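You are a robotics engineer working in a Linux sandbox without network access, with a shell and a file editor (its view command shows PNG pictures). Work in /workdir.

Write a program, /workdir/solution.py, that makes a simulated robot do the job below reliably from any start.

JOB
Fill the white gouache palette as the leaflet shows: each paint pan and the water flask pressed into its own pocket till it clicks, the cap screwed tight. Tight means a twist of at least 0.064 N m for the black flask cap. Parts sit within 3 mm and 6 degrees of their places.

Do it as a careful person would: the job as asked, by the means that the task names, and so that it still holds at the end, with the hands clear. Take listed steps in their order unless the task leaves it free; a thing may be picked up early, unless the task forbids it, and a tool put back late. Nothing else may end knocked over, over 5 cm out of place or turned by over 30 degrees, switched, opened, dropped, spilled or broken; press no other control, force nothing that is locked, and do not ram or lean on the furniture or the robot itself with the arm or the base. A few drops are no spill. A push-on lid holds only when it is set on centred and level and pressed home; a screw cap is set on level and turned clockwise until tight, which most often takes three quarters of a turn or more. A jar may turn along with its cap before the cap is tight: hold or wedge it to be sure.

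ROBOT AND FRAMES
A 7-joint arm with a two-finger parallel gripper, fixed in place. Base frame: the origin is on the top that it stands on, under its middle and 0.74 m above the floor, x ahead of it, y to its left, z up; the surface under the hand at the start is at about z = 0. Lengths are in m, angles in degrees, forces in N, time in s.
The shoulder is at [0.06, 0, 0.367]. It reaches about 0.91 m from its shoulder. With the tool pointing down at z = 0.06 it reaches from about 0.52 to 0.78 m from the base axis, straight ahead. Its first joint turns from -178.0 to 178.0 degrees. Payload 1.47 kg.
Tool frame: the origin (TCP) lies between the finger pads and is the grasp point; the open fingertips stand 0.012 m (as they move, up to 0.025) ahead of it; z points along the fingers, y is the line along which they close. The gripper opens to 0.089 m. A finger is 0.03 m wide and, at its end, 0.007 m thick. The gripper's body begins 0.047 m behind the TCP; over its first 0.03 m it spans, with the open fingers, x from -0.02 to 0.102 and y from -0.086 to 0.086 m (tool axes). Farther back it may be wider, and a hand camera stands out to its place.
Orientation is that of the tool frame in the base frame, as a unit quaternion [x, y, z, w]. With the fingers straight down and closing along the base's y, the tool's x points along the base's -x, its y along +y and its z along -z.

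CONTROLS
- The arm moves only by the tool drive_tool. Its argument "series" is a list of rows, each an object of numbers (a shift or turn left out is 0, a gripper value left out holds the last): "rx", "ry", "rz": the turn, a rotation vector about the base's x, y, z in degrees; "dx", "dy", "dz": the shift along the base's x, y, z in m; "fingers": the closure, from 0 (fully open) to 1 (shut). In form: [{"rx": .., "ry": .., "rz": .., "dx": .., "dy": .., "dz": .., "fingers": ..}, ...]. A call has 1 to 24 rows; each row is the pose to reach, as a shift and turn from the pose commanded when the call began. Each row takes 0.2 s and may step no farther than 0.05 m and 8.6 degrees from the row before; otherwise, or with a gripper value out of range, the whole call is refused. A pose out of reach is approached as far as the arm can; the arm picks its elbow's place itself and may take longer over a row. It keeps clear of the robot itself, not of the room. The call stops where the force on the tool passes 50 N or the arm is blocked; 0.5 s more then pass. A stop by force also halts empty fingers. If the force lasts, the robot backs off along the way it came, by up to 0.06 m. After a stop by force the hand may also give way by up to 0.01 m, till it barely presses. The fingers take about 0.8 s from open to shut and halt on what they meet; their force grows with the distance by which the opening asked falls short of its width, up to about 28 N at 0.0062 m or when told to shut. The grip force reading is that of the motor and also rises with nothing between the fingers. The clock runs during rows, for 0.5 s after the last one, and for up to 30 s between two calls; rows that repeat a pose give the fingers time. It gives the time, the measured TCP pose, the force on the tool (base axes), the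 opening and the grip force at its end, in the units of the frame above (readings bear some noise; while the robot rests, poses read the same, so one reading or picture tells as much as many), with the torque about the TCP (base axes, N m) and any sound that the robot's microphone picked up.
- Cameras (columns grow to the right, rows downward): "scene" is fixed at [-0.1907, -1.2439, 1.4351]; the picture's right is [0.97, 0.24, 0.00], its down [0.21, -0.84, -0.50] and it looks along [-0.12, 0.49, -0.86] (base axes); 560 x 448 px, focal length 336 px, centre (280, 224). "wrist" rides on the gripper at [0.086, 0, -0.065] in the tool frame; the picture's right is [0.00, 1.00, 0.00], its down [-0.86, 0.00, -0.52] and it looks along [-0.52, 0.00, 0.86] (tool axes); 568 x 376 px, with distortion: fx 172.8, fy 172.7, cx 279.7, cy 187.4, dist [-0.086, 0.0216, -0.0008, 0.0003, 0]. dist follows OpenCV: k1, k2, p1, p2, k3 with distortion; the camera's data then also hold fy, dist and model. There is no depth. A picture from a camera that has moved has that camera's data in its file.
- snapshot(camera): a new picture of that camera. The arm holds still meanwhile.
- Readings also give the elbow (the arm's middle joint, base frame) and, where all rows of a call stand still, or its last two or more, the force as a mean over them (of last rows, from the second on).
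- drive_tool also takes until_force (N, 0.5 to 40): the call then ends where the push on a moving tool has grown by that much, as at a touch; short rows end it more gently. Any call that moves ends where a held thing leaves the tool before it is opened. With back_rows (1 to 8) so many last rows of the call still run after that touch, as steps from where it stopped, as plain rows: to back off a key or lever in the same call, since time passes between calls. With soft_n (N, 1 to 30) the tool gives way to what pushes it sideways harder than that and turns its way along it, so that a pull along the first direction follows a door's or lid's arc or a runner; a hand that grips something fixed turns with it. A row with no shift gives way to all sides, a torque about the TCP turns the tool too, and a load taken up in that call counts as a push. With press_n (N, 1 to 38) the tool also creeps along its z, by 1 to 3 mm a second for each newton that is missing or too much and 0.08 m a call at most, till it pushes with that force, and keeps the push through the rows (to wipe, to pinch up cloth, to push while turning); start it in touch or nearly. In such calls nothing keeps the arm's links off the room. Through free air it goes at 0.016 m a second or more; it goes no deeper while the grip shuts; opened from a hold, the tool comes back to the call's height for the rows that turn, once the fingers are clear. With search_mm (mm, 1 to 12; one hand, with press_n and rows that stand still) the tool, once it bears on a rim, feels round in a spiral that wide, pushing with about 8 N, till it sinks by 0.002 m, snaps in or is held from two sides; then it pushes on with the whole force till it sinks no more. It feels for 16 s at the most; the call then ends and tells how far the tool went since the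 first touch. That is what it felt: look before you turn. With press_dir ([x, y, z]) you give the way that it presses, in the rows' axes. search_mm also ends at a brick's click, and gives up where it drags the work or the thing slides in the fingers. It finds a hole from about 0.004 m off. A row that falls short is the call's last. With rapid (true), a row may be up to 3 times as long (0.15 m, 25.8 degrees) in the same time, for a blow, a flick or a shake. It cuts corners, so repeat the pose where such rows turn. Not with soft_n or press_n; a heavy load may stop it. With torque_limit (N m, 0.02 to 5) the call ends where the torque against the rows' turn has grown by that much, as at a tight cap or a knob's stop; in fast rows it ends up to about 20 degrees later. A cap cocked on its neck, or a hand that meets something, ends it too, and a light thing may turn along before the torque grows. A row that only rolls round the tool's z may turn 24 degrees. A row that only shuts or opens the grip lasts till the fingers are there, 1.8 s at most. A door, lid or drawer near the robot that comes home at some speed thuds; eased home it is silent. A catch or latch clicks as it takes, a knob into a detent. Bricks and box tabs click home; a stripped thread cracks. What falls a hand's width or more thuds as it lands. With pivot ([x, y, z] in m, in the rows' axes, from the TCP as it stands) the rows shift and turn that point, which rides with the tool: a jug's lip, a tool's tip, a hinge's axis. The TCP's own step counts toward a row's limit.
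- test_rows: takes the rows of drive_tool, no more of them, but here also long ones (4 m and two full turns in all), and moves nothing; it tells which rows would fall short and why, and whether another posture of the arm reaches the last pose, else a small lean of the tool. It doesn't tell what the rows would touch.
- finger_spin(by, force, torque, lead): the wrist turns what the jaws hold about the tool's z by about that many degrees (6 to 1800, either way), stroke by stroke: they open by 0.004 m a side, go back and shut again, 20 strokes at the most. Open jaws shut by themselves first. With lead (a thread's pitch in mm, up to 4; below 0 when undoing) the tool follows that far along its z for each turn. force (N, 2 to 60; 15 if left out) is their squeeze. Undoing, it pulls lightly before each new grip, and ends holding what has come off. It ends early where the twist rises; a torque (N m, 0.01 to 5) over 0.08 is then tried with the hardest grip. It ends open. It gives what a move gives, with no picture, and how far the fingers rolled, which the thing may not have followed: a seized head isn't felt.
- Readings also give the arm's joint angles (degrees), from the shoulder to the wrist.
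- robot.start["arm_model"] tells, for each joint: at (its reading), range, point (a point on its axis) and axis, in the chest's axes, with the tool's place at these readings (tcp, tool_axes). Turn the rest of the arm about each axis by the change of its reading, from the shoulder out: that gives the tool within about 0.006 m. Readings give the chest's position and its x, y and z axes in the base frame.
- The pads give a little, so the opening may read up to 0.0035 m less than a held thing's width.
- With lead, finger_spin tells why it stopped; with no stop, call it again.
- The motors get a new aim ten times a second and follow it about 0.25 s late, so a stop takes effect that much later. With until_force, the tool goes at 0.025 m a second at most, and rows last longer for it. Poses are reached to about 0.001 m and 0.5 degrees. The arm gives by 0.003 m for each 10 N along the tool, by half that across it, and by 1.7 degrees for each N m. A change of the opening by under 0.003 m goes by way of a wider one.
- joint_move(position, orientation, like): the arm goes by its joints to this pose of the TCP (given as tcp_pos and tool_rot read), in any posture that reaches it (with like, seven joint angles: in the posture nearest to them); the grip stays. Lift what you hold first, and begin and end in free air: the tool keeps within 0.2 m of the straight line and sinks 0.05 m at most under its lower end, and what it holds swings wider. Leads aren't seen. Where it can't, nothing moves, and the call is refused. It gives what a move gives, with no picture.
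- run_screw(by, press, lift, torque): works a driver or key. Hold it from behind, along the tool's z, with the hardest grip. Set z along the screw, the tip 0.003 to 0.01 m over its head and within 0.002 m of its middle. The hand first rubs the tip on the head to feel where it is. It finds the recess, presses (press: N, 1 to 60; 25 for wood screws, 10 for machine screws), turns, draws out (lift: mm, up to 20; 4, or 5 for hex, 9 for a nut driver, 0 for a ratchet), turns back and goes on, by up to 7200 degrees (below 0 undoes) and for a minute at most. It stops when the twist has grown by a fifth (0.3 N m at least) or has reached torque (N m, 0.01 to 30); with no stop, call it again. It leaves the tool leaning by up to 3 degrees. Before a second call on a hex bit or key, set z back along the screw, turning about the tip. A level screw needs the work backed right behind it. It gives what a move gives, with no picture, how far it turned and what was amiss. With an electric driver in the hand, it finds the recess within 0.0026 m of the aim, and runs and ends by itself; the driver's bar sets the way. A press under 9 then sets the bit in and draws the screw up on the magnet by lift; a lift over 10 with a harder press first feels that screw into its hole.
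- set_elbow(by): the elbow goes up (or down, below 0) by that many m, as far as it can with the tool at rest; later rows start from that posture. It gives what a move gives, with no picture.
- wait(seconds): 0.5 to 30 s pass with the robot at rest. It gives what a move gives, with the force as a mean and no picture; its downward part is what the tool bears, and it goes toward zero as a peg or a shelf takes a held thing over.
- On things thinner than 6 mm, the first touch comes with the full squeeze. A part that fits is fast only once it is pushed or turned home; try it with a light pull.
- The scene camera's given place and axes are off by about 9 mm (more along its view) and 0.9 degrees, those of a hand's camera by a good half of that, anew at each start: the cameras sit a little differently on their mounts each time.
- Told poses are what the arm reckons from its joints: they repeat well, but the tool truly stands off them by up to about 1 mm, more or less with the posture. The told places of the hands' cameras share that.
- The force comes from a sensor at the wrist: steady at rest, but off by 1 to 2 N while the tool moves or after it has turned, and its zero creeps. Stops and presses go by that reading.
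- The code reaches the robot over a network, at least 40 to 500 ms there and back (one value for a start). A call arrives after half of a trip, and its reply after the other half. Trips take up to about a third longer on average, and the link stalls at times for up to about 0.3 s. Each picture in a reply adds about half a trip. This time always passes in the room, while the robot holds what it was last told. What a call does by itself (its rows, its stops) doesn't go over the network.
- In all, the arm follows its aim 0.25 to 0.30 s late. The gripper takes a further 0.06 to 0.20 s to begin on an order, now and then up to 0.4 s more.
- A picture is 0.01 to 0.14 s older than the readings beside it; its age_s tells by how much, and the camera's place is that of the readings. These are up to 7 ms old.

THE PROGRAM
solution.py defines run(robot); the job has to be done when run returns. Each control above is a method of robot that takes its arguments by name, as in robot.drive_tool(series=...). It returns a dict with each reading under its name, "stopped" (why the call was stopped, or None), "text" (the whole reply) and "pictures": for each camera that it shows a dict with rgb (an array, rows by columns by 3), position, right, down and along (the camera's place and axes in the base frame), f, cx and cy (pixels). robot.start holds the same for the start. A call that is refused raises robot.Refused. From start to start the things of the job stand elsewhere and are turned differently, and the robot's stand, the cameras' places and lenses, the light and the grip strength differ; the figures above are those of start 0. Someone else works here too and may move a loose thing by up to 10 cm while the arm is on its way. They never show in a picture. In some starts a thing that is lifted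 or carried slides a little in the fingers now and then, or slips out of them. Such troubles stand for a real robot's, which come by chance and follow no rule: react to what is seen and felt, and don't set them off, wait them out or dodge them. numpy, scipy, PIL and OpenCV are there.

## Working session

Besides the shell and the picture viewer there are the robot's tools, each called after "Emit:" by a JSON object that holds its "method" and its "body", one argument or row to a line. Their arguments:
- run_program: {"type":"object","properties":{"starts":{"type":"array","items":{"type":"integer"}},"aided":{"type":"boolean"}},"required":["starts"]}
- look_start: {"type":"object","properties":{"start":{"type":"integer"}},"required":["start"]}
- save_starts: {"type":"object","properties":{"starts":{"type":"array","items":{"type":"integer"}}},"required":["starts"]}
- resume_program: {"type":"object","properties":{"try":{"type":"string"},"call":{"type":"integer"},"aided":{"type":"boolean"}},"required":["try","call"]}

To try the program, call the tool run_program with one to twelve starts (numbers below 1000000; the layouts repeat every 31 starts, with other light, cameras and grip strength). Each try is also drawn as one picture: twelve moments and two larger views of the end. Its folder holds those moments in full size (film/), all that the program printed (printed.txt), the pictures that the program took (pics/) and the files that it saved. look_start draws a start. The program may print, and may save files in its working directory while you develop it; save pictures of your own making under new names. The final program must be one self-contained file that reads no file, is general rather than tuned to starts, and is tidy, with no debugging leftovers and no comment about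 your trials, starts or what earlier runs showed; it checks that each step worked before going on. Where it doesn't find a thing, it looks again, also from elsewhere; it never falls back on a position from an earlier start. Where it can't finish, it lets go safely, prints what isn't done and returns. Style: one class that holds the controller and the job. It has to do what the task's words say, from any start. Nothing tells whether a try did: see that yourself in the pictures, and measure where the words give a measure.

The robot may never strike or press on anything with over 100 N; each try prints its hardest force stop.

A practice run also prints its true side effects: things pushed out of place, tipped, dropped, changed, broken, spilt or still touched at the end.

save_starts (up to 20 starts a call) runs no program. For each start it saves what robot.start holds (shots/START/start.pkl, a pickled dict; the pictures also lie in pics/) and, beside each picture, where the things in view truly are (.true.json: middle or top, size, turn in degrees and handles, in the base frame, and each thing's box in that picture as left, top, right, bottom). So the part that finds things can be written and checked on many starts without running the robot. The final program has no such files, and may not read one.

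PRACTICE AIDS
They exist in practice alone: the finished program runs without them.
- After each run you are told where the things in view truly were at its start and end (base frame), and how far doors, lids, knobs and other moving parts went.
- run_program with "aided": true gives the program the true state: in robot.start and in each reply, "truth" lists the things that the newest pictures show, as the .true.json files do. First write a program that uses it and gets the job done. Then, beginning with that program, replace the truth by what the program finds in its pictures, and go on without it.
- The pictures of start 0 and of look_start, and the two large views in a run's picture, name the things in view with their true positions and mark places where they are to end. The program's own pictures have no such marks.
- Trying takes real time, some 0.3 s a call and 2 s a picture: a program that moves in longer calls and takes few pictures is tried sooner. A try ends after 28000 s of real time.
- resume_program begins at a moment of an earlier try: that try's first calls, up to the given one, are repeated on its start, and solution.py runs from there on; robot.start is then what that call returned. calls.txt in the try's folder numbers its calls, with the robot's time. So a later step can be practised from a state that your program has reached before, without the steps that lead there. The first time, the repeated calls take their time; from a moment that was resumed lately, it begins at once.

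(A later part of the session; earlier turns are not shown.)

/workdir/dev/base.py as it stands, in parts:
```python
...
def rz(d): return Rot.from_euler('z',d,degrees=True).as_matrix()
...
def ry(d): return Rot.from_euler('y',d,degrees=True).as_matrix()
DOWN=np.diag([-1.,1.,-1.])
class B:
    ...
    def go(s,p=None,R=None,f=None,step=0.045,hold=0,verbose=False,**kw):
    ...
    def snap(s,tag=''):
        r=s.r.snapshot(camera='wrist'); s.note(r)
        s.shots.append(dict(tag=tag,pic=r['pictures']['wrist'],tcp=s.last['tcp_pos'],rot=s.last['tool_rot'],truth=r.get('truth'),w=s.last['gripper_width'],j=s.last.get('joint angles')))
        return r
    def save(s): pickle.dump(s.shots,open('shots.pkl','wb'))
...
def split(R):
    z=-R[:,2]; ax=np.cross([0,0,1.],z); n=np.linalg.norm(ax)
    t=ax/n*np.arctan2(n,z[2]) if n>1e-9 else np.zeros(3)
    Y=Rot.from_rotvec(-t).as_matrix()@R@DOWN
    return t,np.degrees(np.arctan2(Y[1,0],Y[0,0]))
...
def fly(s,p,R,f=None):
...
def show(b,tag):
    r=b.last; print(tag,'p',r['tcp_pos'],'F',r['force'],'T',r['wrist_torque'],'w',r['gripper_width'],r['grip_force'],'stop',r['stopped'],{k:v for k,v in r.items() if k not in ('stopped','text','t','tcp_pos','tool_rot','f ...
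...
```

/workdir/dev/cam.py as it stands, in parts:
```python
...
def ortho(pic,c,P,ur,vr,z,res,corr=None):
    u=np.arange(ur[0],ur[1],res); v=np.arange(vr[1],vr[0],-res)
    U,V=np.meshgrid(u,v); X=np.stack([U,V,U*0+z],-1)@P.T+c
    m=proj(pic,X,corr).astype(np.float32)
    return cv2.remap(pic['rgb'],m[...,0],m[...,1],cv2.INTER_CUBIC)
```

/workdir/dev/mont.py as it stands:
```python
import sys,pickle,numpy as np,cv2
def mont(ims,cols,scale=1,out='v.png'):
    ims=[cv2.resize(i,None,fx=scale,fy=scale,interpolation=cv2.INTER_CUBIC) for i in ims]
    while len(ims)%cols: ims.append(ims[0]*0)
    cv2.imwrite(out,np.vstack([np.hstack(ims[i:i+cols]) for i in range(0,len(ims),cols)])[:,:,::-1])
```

View /workdir/runs/006_start0/film.png

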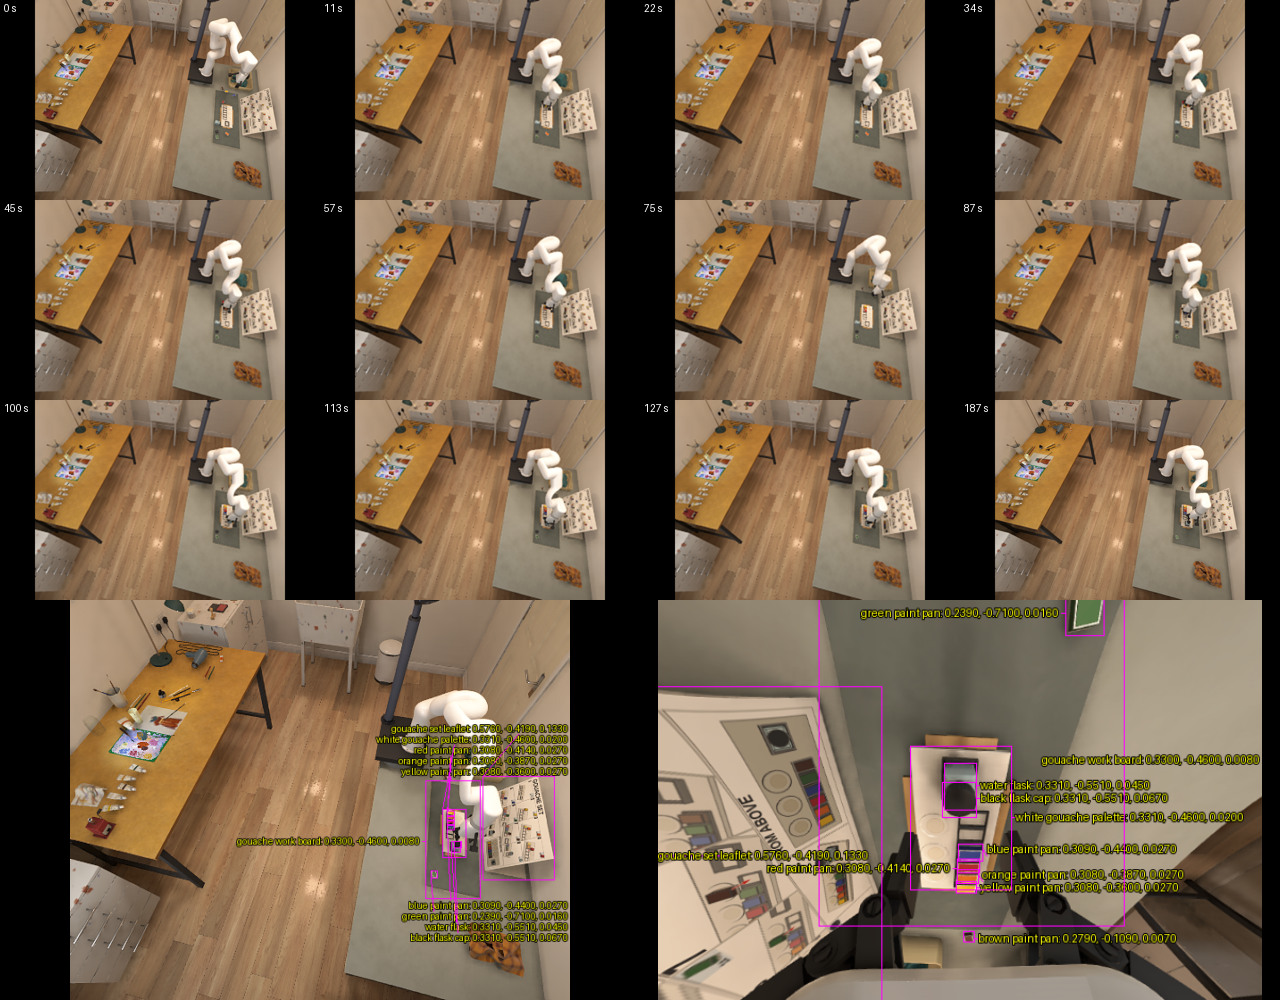

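```bash
cd /workdir; tail -8 runs/006_start0/calls.txt; python3 - <<'E'
import sys; sys.path.insert(0,'dev')
from mont import *; from cam import *; from base import rz
S=pickle.load(open('runs/006_start0/shots.pkl','rb'))
print([(i,s['tag']) for i,s in enumerate(S)])
mont([S[i]['pic']['rgb'][110:310,180:380] for i in (0,1,3,15,16,19,20,21,24,25,26,27)],4,2.3)
E
cat > dev/e4.py <<'E'
def run(robot):
    b=B(robot); b.fing=0.5
    b.snap('a'); print(b.truth['black flask cap'],b.truth['water flask'])
    b.last=robot.wait(seconds=1); show(b,'open')
    b.go(f=1); b.last=robot.wait(seconds=1); show(b,'grip')
    for k in range(26):
        b.go(R=rz(-3 if k<16 else -8)@b.R); h=b.last.get('heard'); b.last=robot.wait(seconds=0.6); r=b.last
        print(k,round(split(Rot.from_quat(r['tool_rot']).as_matrix())[1],1),r['wrist_torque'],r['force'],h,r.get('heard'),end=' ')
        if k%3==0: b.snap('a')
        print([(b.truth[n]['yaw'],b.truth[n]['centre'][2]) for n in ('black flask cap','water flask')] if k%3==0 else '')
    b.go(f=0.4); b.go(b.p+[0,0,0.06])
E
cat dev/base.py dev/e4.py > solution.py
```

```text
105 123.3 s drive_tool
106 123.4 s snapshot
107 127.0 s drive_tool
108 127.1 s snapshot
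109 185.9 s finger_spin
110 186.0 s snapshot
111 187.2 s drive_tool
112 187.3 s snapshot
[(0, 'held yellow paint pan'), (1, 'above'), (2, 'touch'), (3, 'pushed'), (4, 'released'), (5, 'held orange paint pan'), (6, 'above'), (7, 'touch'), (8, 'pushed'), (9, 'released'), (10, 'held red paint pan'), (11, 'above'), (12, 'touch'), (13, 'pushed'), (14, 'released'), (15, 'held blue paint pan'), (16, 'above'), (17, 'touch'), (18, 'pushed'), (19, 'released'), (20, 'held water flask'), (21, 'above'), (22, 'touch'), (23, 'pushed'), (24, 'released'), (25, 'held black flask cap'), (26, 'above'), (27, 'touch'), (28, 'spun'), (29, 'released')]
```

View /workdir/v.png

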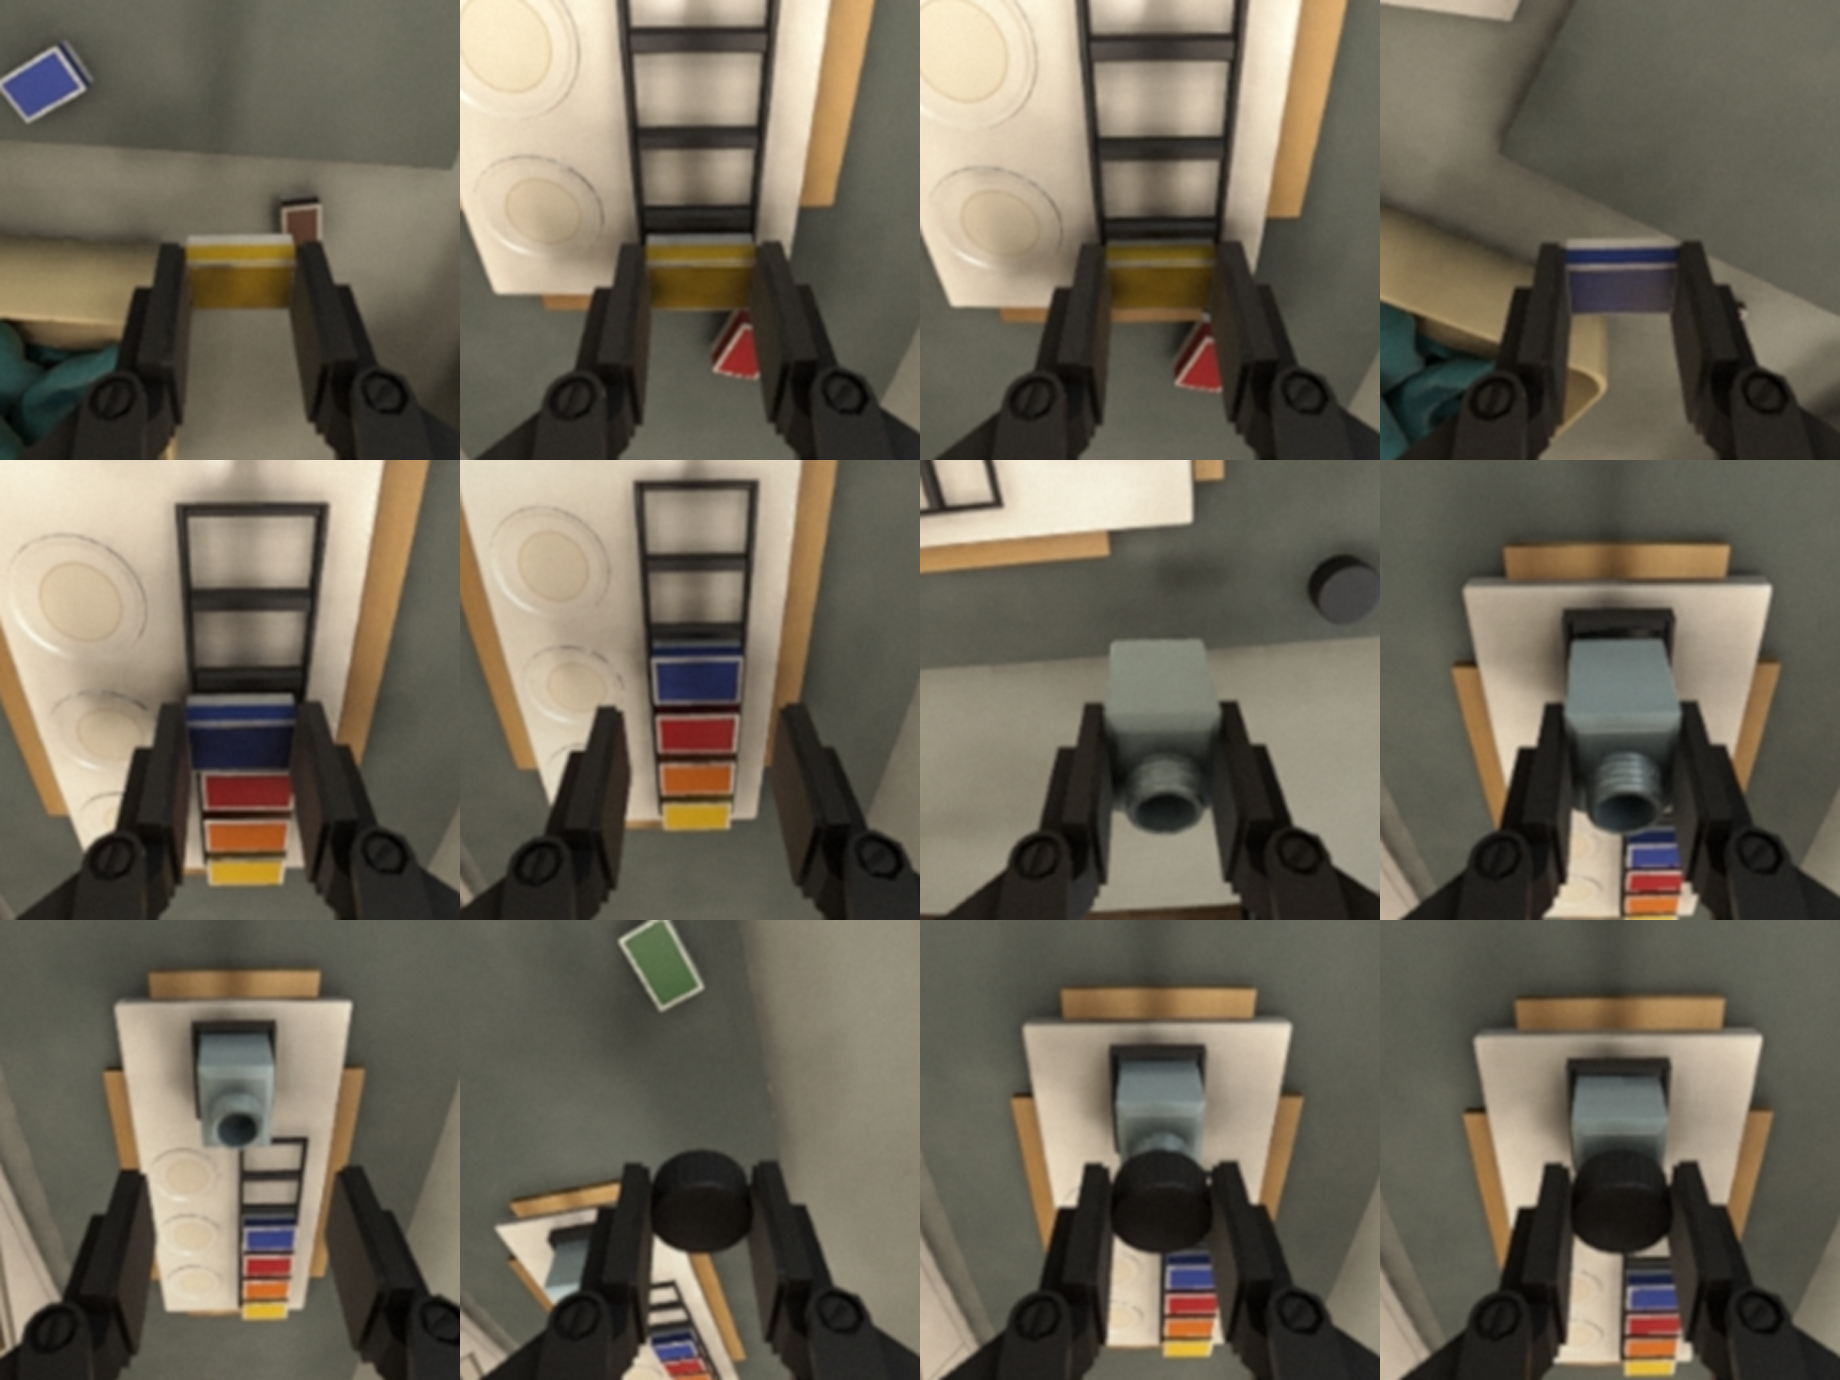

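Emit:
{"method": "resume_program", "body": {
  "try": "006_start0",
  "call": 109,
  "aided": true
}}

```text
start 0: the program ran to its end; ended at 250 s after 67 calls; force stops 0; side effects: none; picture: runs/007_start0/film.png
truly, at the start (base frame, m): yellow paint pan middle [0.321, -0.153, 0.016], turned 95.0 degrees; orange paint pan middle [0.332, -0.656, 0.016], turned 58.0 degrees; red paint pan middle [0.286, -0.303, 0.016], turned -20.0 degrees; blue paint pan middle [0.405, -0.184, 0.016], turned 121.0 degrees; green paint pan middle [0.239, -0.71, 0.016], turned 14.0 degrees; brown paint pan middle [0.279, -0.109, 0.007], turned 11.0 degrees; water flask middle [0.232, -0.565, 0.035], turned -4.0 degrees; black flask cap middle [0.238, -0.655, 0.017], turned 166.0 degrees; white gouache palette middle [0.33, -0.46, 0.02], turned -90.0 degrees; gouache work board middle [0.33, -0.46, 0.008], turned -90.0 degrees; gouache set leaflet middle [0.576, -0.419, 0.133], turned -89.0 degrees
truly, at the end (base frame, m): yellow paint pan middle [0.309, -0.36, 0.027], turned 90.0 degrees; orange paint pan middle [0.309, -0.387, 0.027], turned 90.0 degrees; red paint pan middle [0.308, -0.414, 0.027], turned -90.0 degrees; blue paint pan middle [0.309, -0.44, 0.027], turned 90.0 degrees; green paint pan middle [0.239, -0.71, 0.016], turned 14.0 degrees; water flask middle [0.33, -0.552, 0.045], turned -92.0 degrees; black flask cap middle [0.33, -0.552, 0.067], turned 178.0 degrees; white gouache palette middle [0.331, -0.46, 0.02], turned -90.0 degrees; gouache work board middle [0.33, -0.46, 0.008], turned -90.0 degrees; gouache set leaflet middle [0.576, -0.419, 0.133], turned -89.0 degrees
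{'name': 'black flask cap', 'centre': [0.331, -0.551, 0.067], 'size': [0.03, 0.03, 0.015], 'yaw': -177.0, 'tilt': 0, 'foot_top_z': [0.059, 0.074]} {'name': 'water flask', 'centre': [0.331, -0.551, 0.045], 'size': [0.04, 0.03, 0.052], 'yaw': -89.0, 'tilt': 0, 'foot_top_z': [0.019, 0.071]}
open p [0.331, -0.5511, 0.0895] F [-0.2, 0.0, -0.3] T [-0.01, -0.03, -0.01] w 0.0452 0.1 stop None {'mean force': [-0.1, 0.11, -0.17]}
grip p [0.3309, -0.5511, 0.0896] F [-0.4, 0.1, 0.0] T [-0.03, -0.04, -0.01] w 0.03 28.0 stop None {'mean force': [-0.37, 0.1, 0.08]}
0 90.8 [-0.04, 0.02, 0.07] [-0.7, -0.1, -0.2] None None [(179.0, 0.067), (-92.0, 0.045)]
1 87.9 [-0.06, 0.0, 0.25] [-0.3, -0.1, -0.3] None None 
2 85.1 [-0.02, 0.0, 0.22] [-0.5, 0.1, -0.2] None None 
3 81.9 [-0.08, 0.0, 0.17] [-0.5, 0.2, 0.0] None None [(178.0, 0.067), (-92.0, 0.045)]
4 78.9 [-0.08, 0.02, 0.15] [-1.0, 0.3, 0.1] None None 
5 76.0 [-0.05, 0.1, 0.2] [-2.5, 0.1, 0.3] None None 
6 73.0 [-0.05, -0.05, 0.2] [-0.4, 1.1, 0.0] None None [(178.0, 0.067), (-92.0, 0.045)]
7 70.0 [-0.04, -0.06, 0.29] [-0.5, 1.0, -0.1] None None 
8 67.2 [-0.08, -0.05, 0.32] [-0.9, 0.0, -0.5] None None 
9 64.3 [-0.06, -0.05, 0.3] [-0.6, 0.6, -0.1] None None [(178.0, 0.067), (-92.0, 0.045)]
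10 61.1 [-0.05, -0.04, 0.35] [-0.6, 0.1, -0.2] None None 
11 58.1 [-0.05, -0.11, 0.36] [-0.6, 0.8, -0.2] None None 
12 55.1 [-0.09, -0.08, 0.32] [-1.3, 0.4, -0.5] None None [(178.0, 0.067), (-92.0, 0.045)]
13 51.8 [-0.05, -0.13, 0.25] [-0.6, 0.9, -0.3] None None 
14 48.7 [-0.04, -0.07, 0.23] [-0.8, 0.0, -0.2] None None 
15 46.0 [-0.05, -0.1, 0.18] [-0.9, 0.2, -0.4] None None [(178.0, 0.067), (-92.0, 0.045)]
16 37.7 [-0.07, -0.16, 0.2] [-0.5, 0.7, -0.2] None None 
17 30.0 [-0.08, -0.09, 0.33] [-1.6, 0.7, -0.4] None None 
18 21.9 [-0.07, -0.18, 0.34] [-0.2, 0.9, -0.4] None None [(178.0, 0.067), (-92.0, 0.045)]
19 13.8 [-0.07, -0.17, 0.25] [-1.5, 0.7, -0.7] None None 
20 6.1 [-0.06, -0.16, 0.19] [-1.3, 0.4, -0.8] None None 
21 -1.9 [-0.06, -0.22, 0.26] [-1.3, 0.3, -0.7] None None [(178.0, 0.067), (-92.0, 0.045)]
22 -10.0 [-0.1, -0.21, 0.36] [-2.0, 0.2, -0.6] None None 
23 -18.2 [-0.12, -0.28, 0.32] [-1.5, 0.0, -0.9] None None 
24 -26.2 [-0.11, -0.26, 0.18] [-2.2, 0.5, -0.9] None None [(178.0, 0.067), (-92.0, 0.045)]
25 -34.3 [-0.09, -0.27, 0.22] [-2.0, 0.4, -0.9] None None
```

```bash
cd /workdir; cat > dev/e5.py <<'E'
def run(robot):
    b=B(robot)
    def rows(path): return [dict(zip(('dx','dy','dz','rx','ry','rz'),map(float,np.r_[np.array(q)-b.p,Rot.from_matrix(Q@b.R.T).as_rotvec(degrees=True)]))) for q,Q in path]
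    def test(tag,path):
        try: print(tag,robot.test_rows(series=rows(path))['text'][:200])
        except robot.Refused as e: print(tag,'REF',e)
    b.fly([0.33,-0.2,0.25],rz(180)@DOWN); b.snap('base'); print(b.last['joint angles'])
    b.fly([0.33,0.0,0.25],rz(180)@DOWN); b.snap('base'); print(b.last['joint angles'])
    R=b.R
    for r in (0.74,0.76,0.77,0.78,0.79): test(r,[([0.5,0,0.1],R),([r,0,0.1],R),([r,0,0.04],R)])
    for be in (20,30,40):
      for r in (0.82,0.85,0.87,0.89): Q=ry(-be)@R; test((be,r),[([0.5,0,0.1],Q),([r,0,0.1],Q),([r,0,0.04],Q)])
    for r in (0.82,0.84,0.86): Q=rz(45)@ry(-45)@R; test(('diag',r),[([0.5,0,0.1],Q),([r,0,0.1],Q),([r,0,0.04],Q)])
    for y in (120,160,170,180,200,230): test(('yaw',y),[([0.5,0,0.1],rz(y*k/4)@R) for k in range(5)])
    for az in (0,45,90):
      for r in (0.14,0.17,0.2,0.23):
        q=[0.06+r*np.cos(np.radians(az)),r*np.sin(np.radians(az))]; Q=rz(az)@R
        test(('near',az,r),[([.06+.3*np.cos(np.radians(az)),.3*np.sin(np.radians(az)),.15],Q),(q+[0.15],Q),(q+[0.04],Q)])
    for be in (-55,55):
      for az in (0,90,180):
        Q=rz(az)@ry(be)@R; test(('lean',be,az),[([0.5,0,0.15],rz(az/2)@R),([0.5,0,0.15],rz(az*.95)@R),([0.5,0,0.15],Q),([0.5,0,0.04],Q)])
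    b.fly([0.5,0.0,0.2],rz(40)@DOWN); print(b.last['joint angles'],b.last['elbow'])
    b.fly([0.5,0.0,0.2],rz(180)@DOWN); print(b.last['joint angles'],b.last['elbow'])
    b.fly([0.5,0.0,0.2],rz(320)@DOWN); print(b.last['joint angles'],b.last['elbow'])
    b.fly([0.5,-0.3,0.2],rz(180)@DOWN); print(b.last['joint angles'],b.last['elbow'])
    r=robot.set_elbow(by=0.2); print(r['text'])
    b.save()
E
cat dev/base.py dev/e5.py > solution.py
```

```text
(no output)
```

Emit:
{"method": "run_program", "body": {
  "starts": [0],
  "aided": true
}}

```text
start 0: the program ran to its end; ended at 30 s after 54 calls; force stops 0; side effects: none; picture: runs/008_start0/film.png
truly, at the start (base frame, m): yellow paint pan middle [0.321, -0.153, 0.016], turned 95.0 degrees; orange paint pan middle [0.332, -0.656, 0.016], turned 58.0 degrees; red paint pan middle [0.286, -0.303, 0.016], turned -20.0 degrees; blue paint pan middle [0.405, -0.184, 0.016], turned 121.0 degrees; green paint pan middle [0.239, -0.71, 0.016], turned 14.0 degrees; brown paint pan middle [0.279, -0.109, 0.007], turned 11.0 degrees; water flask middle [0.232, -0.565, 0.035], turned -4.0 degrees; black flask cap middle [0.238, -0.655, 0.017], turned 166.0 degrees; white gouache palette middle [0.33, -0.46, 0.02], turned -90.0 degrees; gouache work board middle [0.33, -0.46, 0.008], turned -90.0 degrees; gouache set leaflet middle [0.576, -0.419, 0.133], turned -89.0 degrees
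truly, at the end (base frame, m): yellow paint pan middle [0.321, -0.153, 0.016], turned 95.0 degrees; orange paint pan middle [0.332, -0.656, 0.016], turned 58.0 degrees; red paint pan middle [0.286, -0.303, 0.016], turned -20.0 degrees; blue paint pan middle [0.405, -0.184, 0.016], turned 121.0 degrees; green paint pan middle [0.239, -0.71, 0.016], turned 14.0 degrees; water flask middle [0.232, -0.565, 0.035], turned -4.0 degrees; black flask cap middle [0.238, -0.655, 0.017], turned 166.0 degrees; gouache set leaflet middle [0.576, -0.419, 0.133], turned -89.0 degrees; white gouache palette middle [0.33, -0.46, 0.02], turned -90.0 degrees; gouache work board middle [0.33, -0.46, 0.008], turned -90.0 degrees; teal t-shirt middle [0.478, 0.054, 0.036], its own corners (two of the hem, then the upper outer ends) [[0.469, 0.072, 0.025], [0.463, 0.052, 0.005], [0.538, 0.035, 0.005], [0.373, 0.03, 0.012]], the middle of its top edge [0.474, -0.008, 0.005], 19% lying open; sample basket middle [0.47, 0.05, 0.03], turned -90.0 degrees
098 m and 0.0 degrees; another posture of the arm reaches the last pose)
('near', 0, 0.2) every row is in reach
('near', 0, 0.23) every row is in reach
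('near', 45, 0.14) would fall short: row 2, 3 (row 2: joint 2, 4 at its end (1 is at the shoulder); short by 0.029 m and 0.0 degrees; no clear posture reaches the last pose from here)
('near', 45, 0.17) would fall short: row 3 (row 3: joint 2, 4 at its end (1 is at the shoulder); short by 0.097 m and 1.0 degrees; no clear posture reaches the last pose from here; it does with the tool turned by [0.0, 
('near', 45, 0.2) would fall short: row 3 (row 3: the arm would meet the robot's body; short by 0.003 m and 0.0 degrees; no clear posture reaches the last pose from here; it does with the tool turned by [11.0, 11.0, 0.
('near', 45, 0.23) every row is in reach
('near', 90, 0.14) would fall short: row 2, 3 (row 2: joint 2, 4 at its end (1 is at the shoulder); short by 0.029 m and 0.0 degrees; no clear posture reaches the last pose from here)
('near', 90, 0.17) would fall short: row 3 (row 3: joint 4 at its end (1 is at the shoulder); short by 0.098 m and 0.0 degrees; no clear posture reaches the last pose from here)
('near', 90, 0.2) would fall short: row 3 (row 3: the arm would meet the robot's body; short by 0.076 m and 0.0 degrees; no clear posture reaches the last pose from here)
('near', 90, 0.23) would fall short: row 3 (row 3: the arm would meet the robot's body; short by 0.076 m and 0.0 degrees; no clear posture reaches the last pose from here; it does with the tool turned by [-11.0, -11.0, 
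('lean', -55, 0) every row is in reach
('lean', -55, 90) every row is in reach
('lean', -55, 180) every row is in reach
('lean', 55, 0) every row is in reach
('lean', 55, 90) every row is in reach
('lean', 55, 180) every row is in reach
[-23.4, 6.2, 23.5, 133.1, -3.7, 41.5, 142.9] [0.1409, -0.012, 0.6532]
[-35.5, 6.5, 35.6, 133.6, -6.1, 41.1, 4.3] [0.139, -0.0189, 0.6532]
[-48.9, 8.2, 49.1, 133.4, -9.5, 41.4, -132.9] [0.14, -0.031, 0.6519]
[-50.6, 21.8, 17.5, 111.8, -8.4, 47.7, -28.4] [0.171, -0.1101, 0.6212]
t: 30.3
tcp_pos: [0.5, -0.3003, 0.1997]
tool_rot: [1.0, 0.0, 0.001, -0.001]
force: [1.9, -0.3, 0.8]
wrist_torque: [0.05, 0.26, -0.04]
gripper_width: 0.0889
grip_force: 0.0
joint angles: [-50.6, 21.6, 17.5, 112.0, -8.5, 47.6, -28.5]
elbow: [0.17, -0.109, 0.621]
out of reach, approached as far as the arm can: row 1
chest position: [-0.0, -0.0, 0.3668]
chest axes: [[1.0, 0.0, 0.0], [0.0, 1.0, 0.0], [0.0, 0.0, 1.0]]
```

```bash
cd /workdir; cut -c1-170 runs/008_start0/printed.txt; python3 - <<'E'
import sys; sys.path.insert(0,'dev')
from mont import *; from cam import *; from base import rz
S=pickle.load(open('runs/008_start0/shots.pkl','rb'))
ims=[]
pics=[s['pic'] for s in S]+[pickle.load(open('shots/18/start.pkl','rb'))['pictures']['wrist']]
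for z in (0,0.1):
  for p in pics:
    o=ortho(p,np.zeros(3),np.eye(3),(-.3,.3),(-.3,.3),z,0.0015).copy()
    for t in np.arange(-.3,.3,.1): k=int((t+.3)/.0015); cv2.line(o,(k,0),(k,400),(0,255,0)); cv2.line(o,(0,k),(400,k),(0,255,0))
    ims.append(o)
mont(ims,3)
E
```

```text
[-20.8, -20.5, -15.6, 150.2, -7.3, 50.0, -31.1]
[-5.7, -36.0, 5.9, 161.8, 4.1, 54.3, -3.5]
0.74 every row is in reach
0.76 every row is in reach
0.77 every row is in reach
0.78 every row is in reach
0.79 would fall short: row 2, 3 (row 2: the arm is stretched; short by 0.005 m and 0.0 degrees; no clear posture reaches the last pose from here; it does with the tool tu
(20, 0.82) every row is in reach
(20, 0.85) every row is in reach
(20, 0.87) would fall short: row 2, 3 (row 2: the arm is stretched; short by 0.008 m and 0.0 degrees; no clear posture reaches the last pose from here)
(20, 0.89) would fall short: row 2, 3 (row 2: the arm is stretched; short by 0.028 m and 0.0 degrees; no clear posture reaches the last pose from here)
(30, 0.82) every row is in reach
(30, 0.85) every row is in reach
(30, 0.87) every row is in reach
(30, 0.89) would fall short: row 3 (row 3: the arm is stretched; short by 0.04 m and 0.0 degrees; no clear posture reaches the last pose from here)
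(40, 0.82) every row is in reach
(40, 0.85) every row is in reach
(40, 0.87) every row is in reach
(40, 0.89) every row is in reach
('diag', 0.82) every row is in reach
('diag', 0.84) every row is in reach
('diag', 0.86) every row is in reach
('yaw', 120) every row is in reach
('yaw', 160) every row is in reach
('yaw', 170) every row is in reach
('yaw', 180) every row is in reach
('yaw', 200) every row is in reach
('yaw', 230) every row is in reach
('near', 0, 0.14) would fall short: row 2, 3 (row 2: joint 2, 4 at its end (1 is at the shoulder); short by 0.029 m and 0.0 degrees; another posture of the arm reaches th
('near', 0, 0.17) would fall short: row 3 (row 3: joint 4 at its end (1 is at the shoulder); short by 0.098 m and 0.0 degrees; another posture of the arm reaches the last
('near', 0, 0.2) every row is in reach
('near', 0, 0.23) every row is in reach
('near', 45, 0.14) would fall short: row 2, 3 (row 2: joint 2, 4 at its end (1 is at the shoulder); short by 0.029 m and 0.0 degrees; no clear posture reaches the last po
('near', 45, 0.17) would fall short: row 3 (row 3: joint 2, 4 at its end (1 is at the shoulder); short by 0.097 m and 1.0 degrees; no clear posture reaches the last pose 
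('near', 45, 0.2) would fall short: row 3 (row 3: the arm would meet the robot's body; short by 0.003 m and 0.0 degrees; no clear posture reaches the last pose from here;
('near', 45, 0.23) every row is in reach
('near', 90, 0.14) would fall short: row 2, 3 (row 2: joint 2, 4 at its end (1 is at the shoulder); short by 0.029 m and 0.0 degrees; no clear posture reaches the last po
('near', 90, 0.17) would fall short: row 3 (row 3: joint 4 at its end (1 is at the shoulder); short by 0.098 m and 0.0 degrees; no clear posture reaches the last pose fro
('near', 90, 0.2) would fall short: row 3 (row 3: the arm would meet the robot's body; short by 0.076 m and 0.0 degrees; no clear posture reaches the last pose from here)
('near', 90, 0.23) would fall short: row 3 (row 3: the arm would meet the robot's body; short by 0.076 m and 0.0 degrees; no clear posture reaches the last pose from here
('lean', -55, 0) every row is in reach
('lean', -55, 90) every row is in reach
('lean', -55, 180) every row is in reach
('lean', 55, 0) every row is in reach
('lean', 55, 90) every row is in reach
('lean', 55, 180) every row is in reach
[-23.4, 6.2, 23.5, 133.1, -3.7, 41.5, 142.9] [0.1409, -0.012, 0.6532]
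[-35.5, 6.5, 35.6, 133.6, -6.1, 41.1, 4.3] [0.139, -0.0189, 0.6532]
[-48.9, 8.2, 49.1, 133.4, -9.5, 41.4, -132.9] [0.14, -0.031, 0.6519]
[-50.6, 21.8, 17.5, 111.8, -8.4, 47.7, -28.4] [0.171, -0.1101, 0.6212]
t: 30.3
tcp_pos: [0.5, -0.3003, 0.1997]
tool_rot: [1.0, 0.0, 0.001, -0.001]
force: [1.9, -0.3, 0.8]
wrist_torque: [0.05, 0.26, -0.04]
gripper_width: 0.0889
grip_force: 0.0
joint angles: [-50.6, 21.6, 17.5, 112.0, -8.5, 47.6, -28.5]
elbow: [0.17, -0.109, 0.621]
out of reach, approached as far as the arm can: row 1
chest position: [-0.0, -0.0, 0.3668]
chest axes: [[1.0, 0.0, 0.0], [0.0, 1.0, 0.0], [0.0, 0.0, 1.0]]
```

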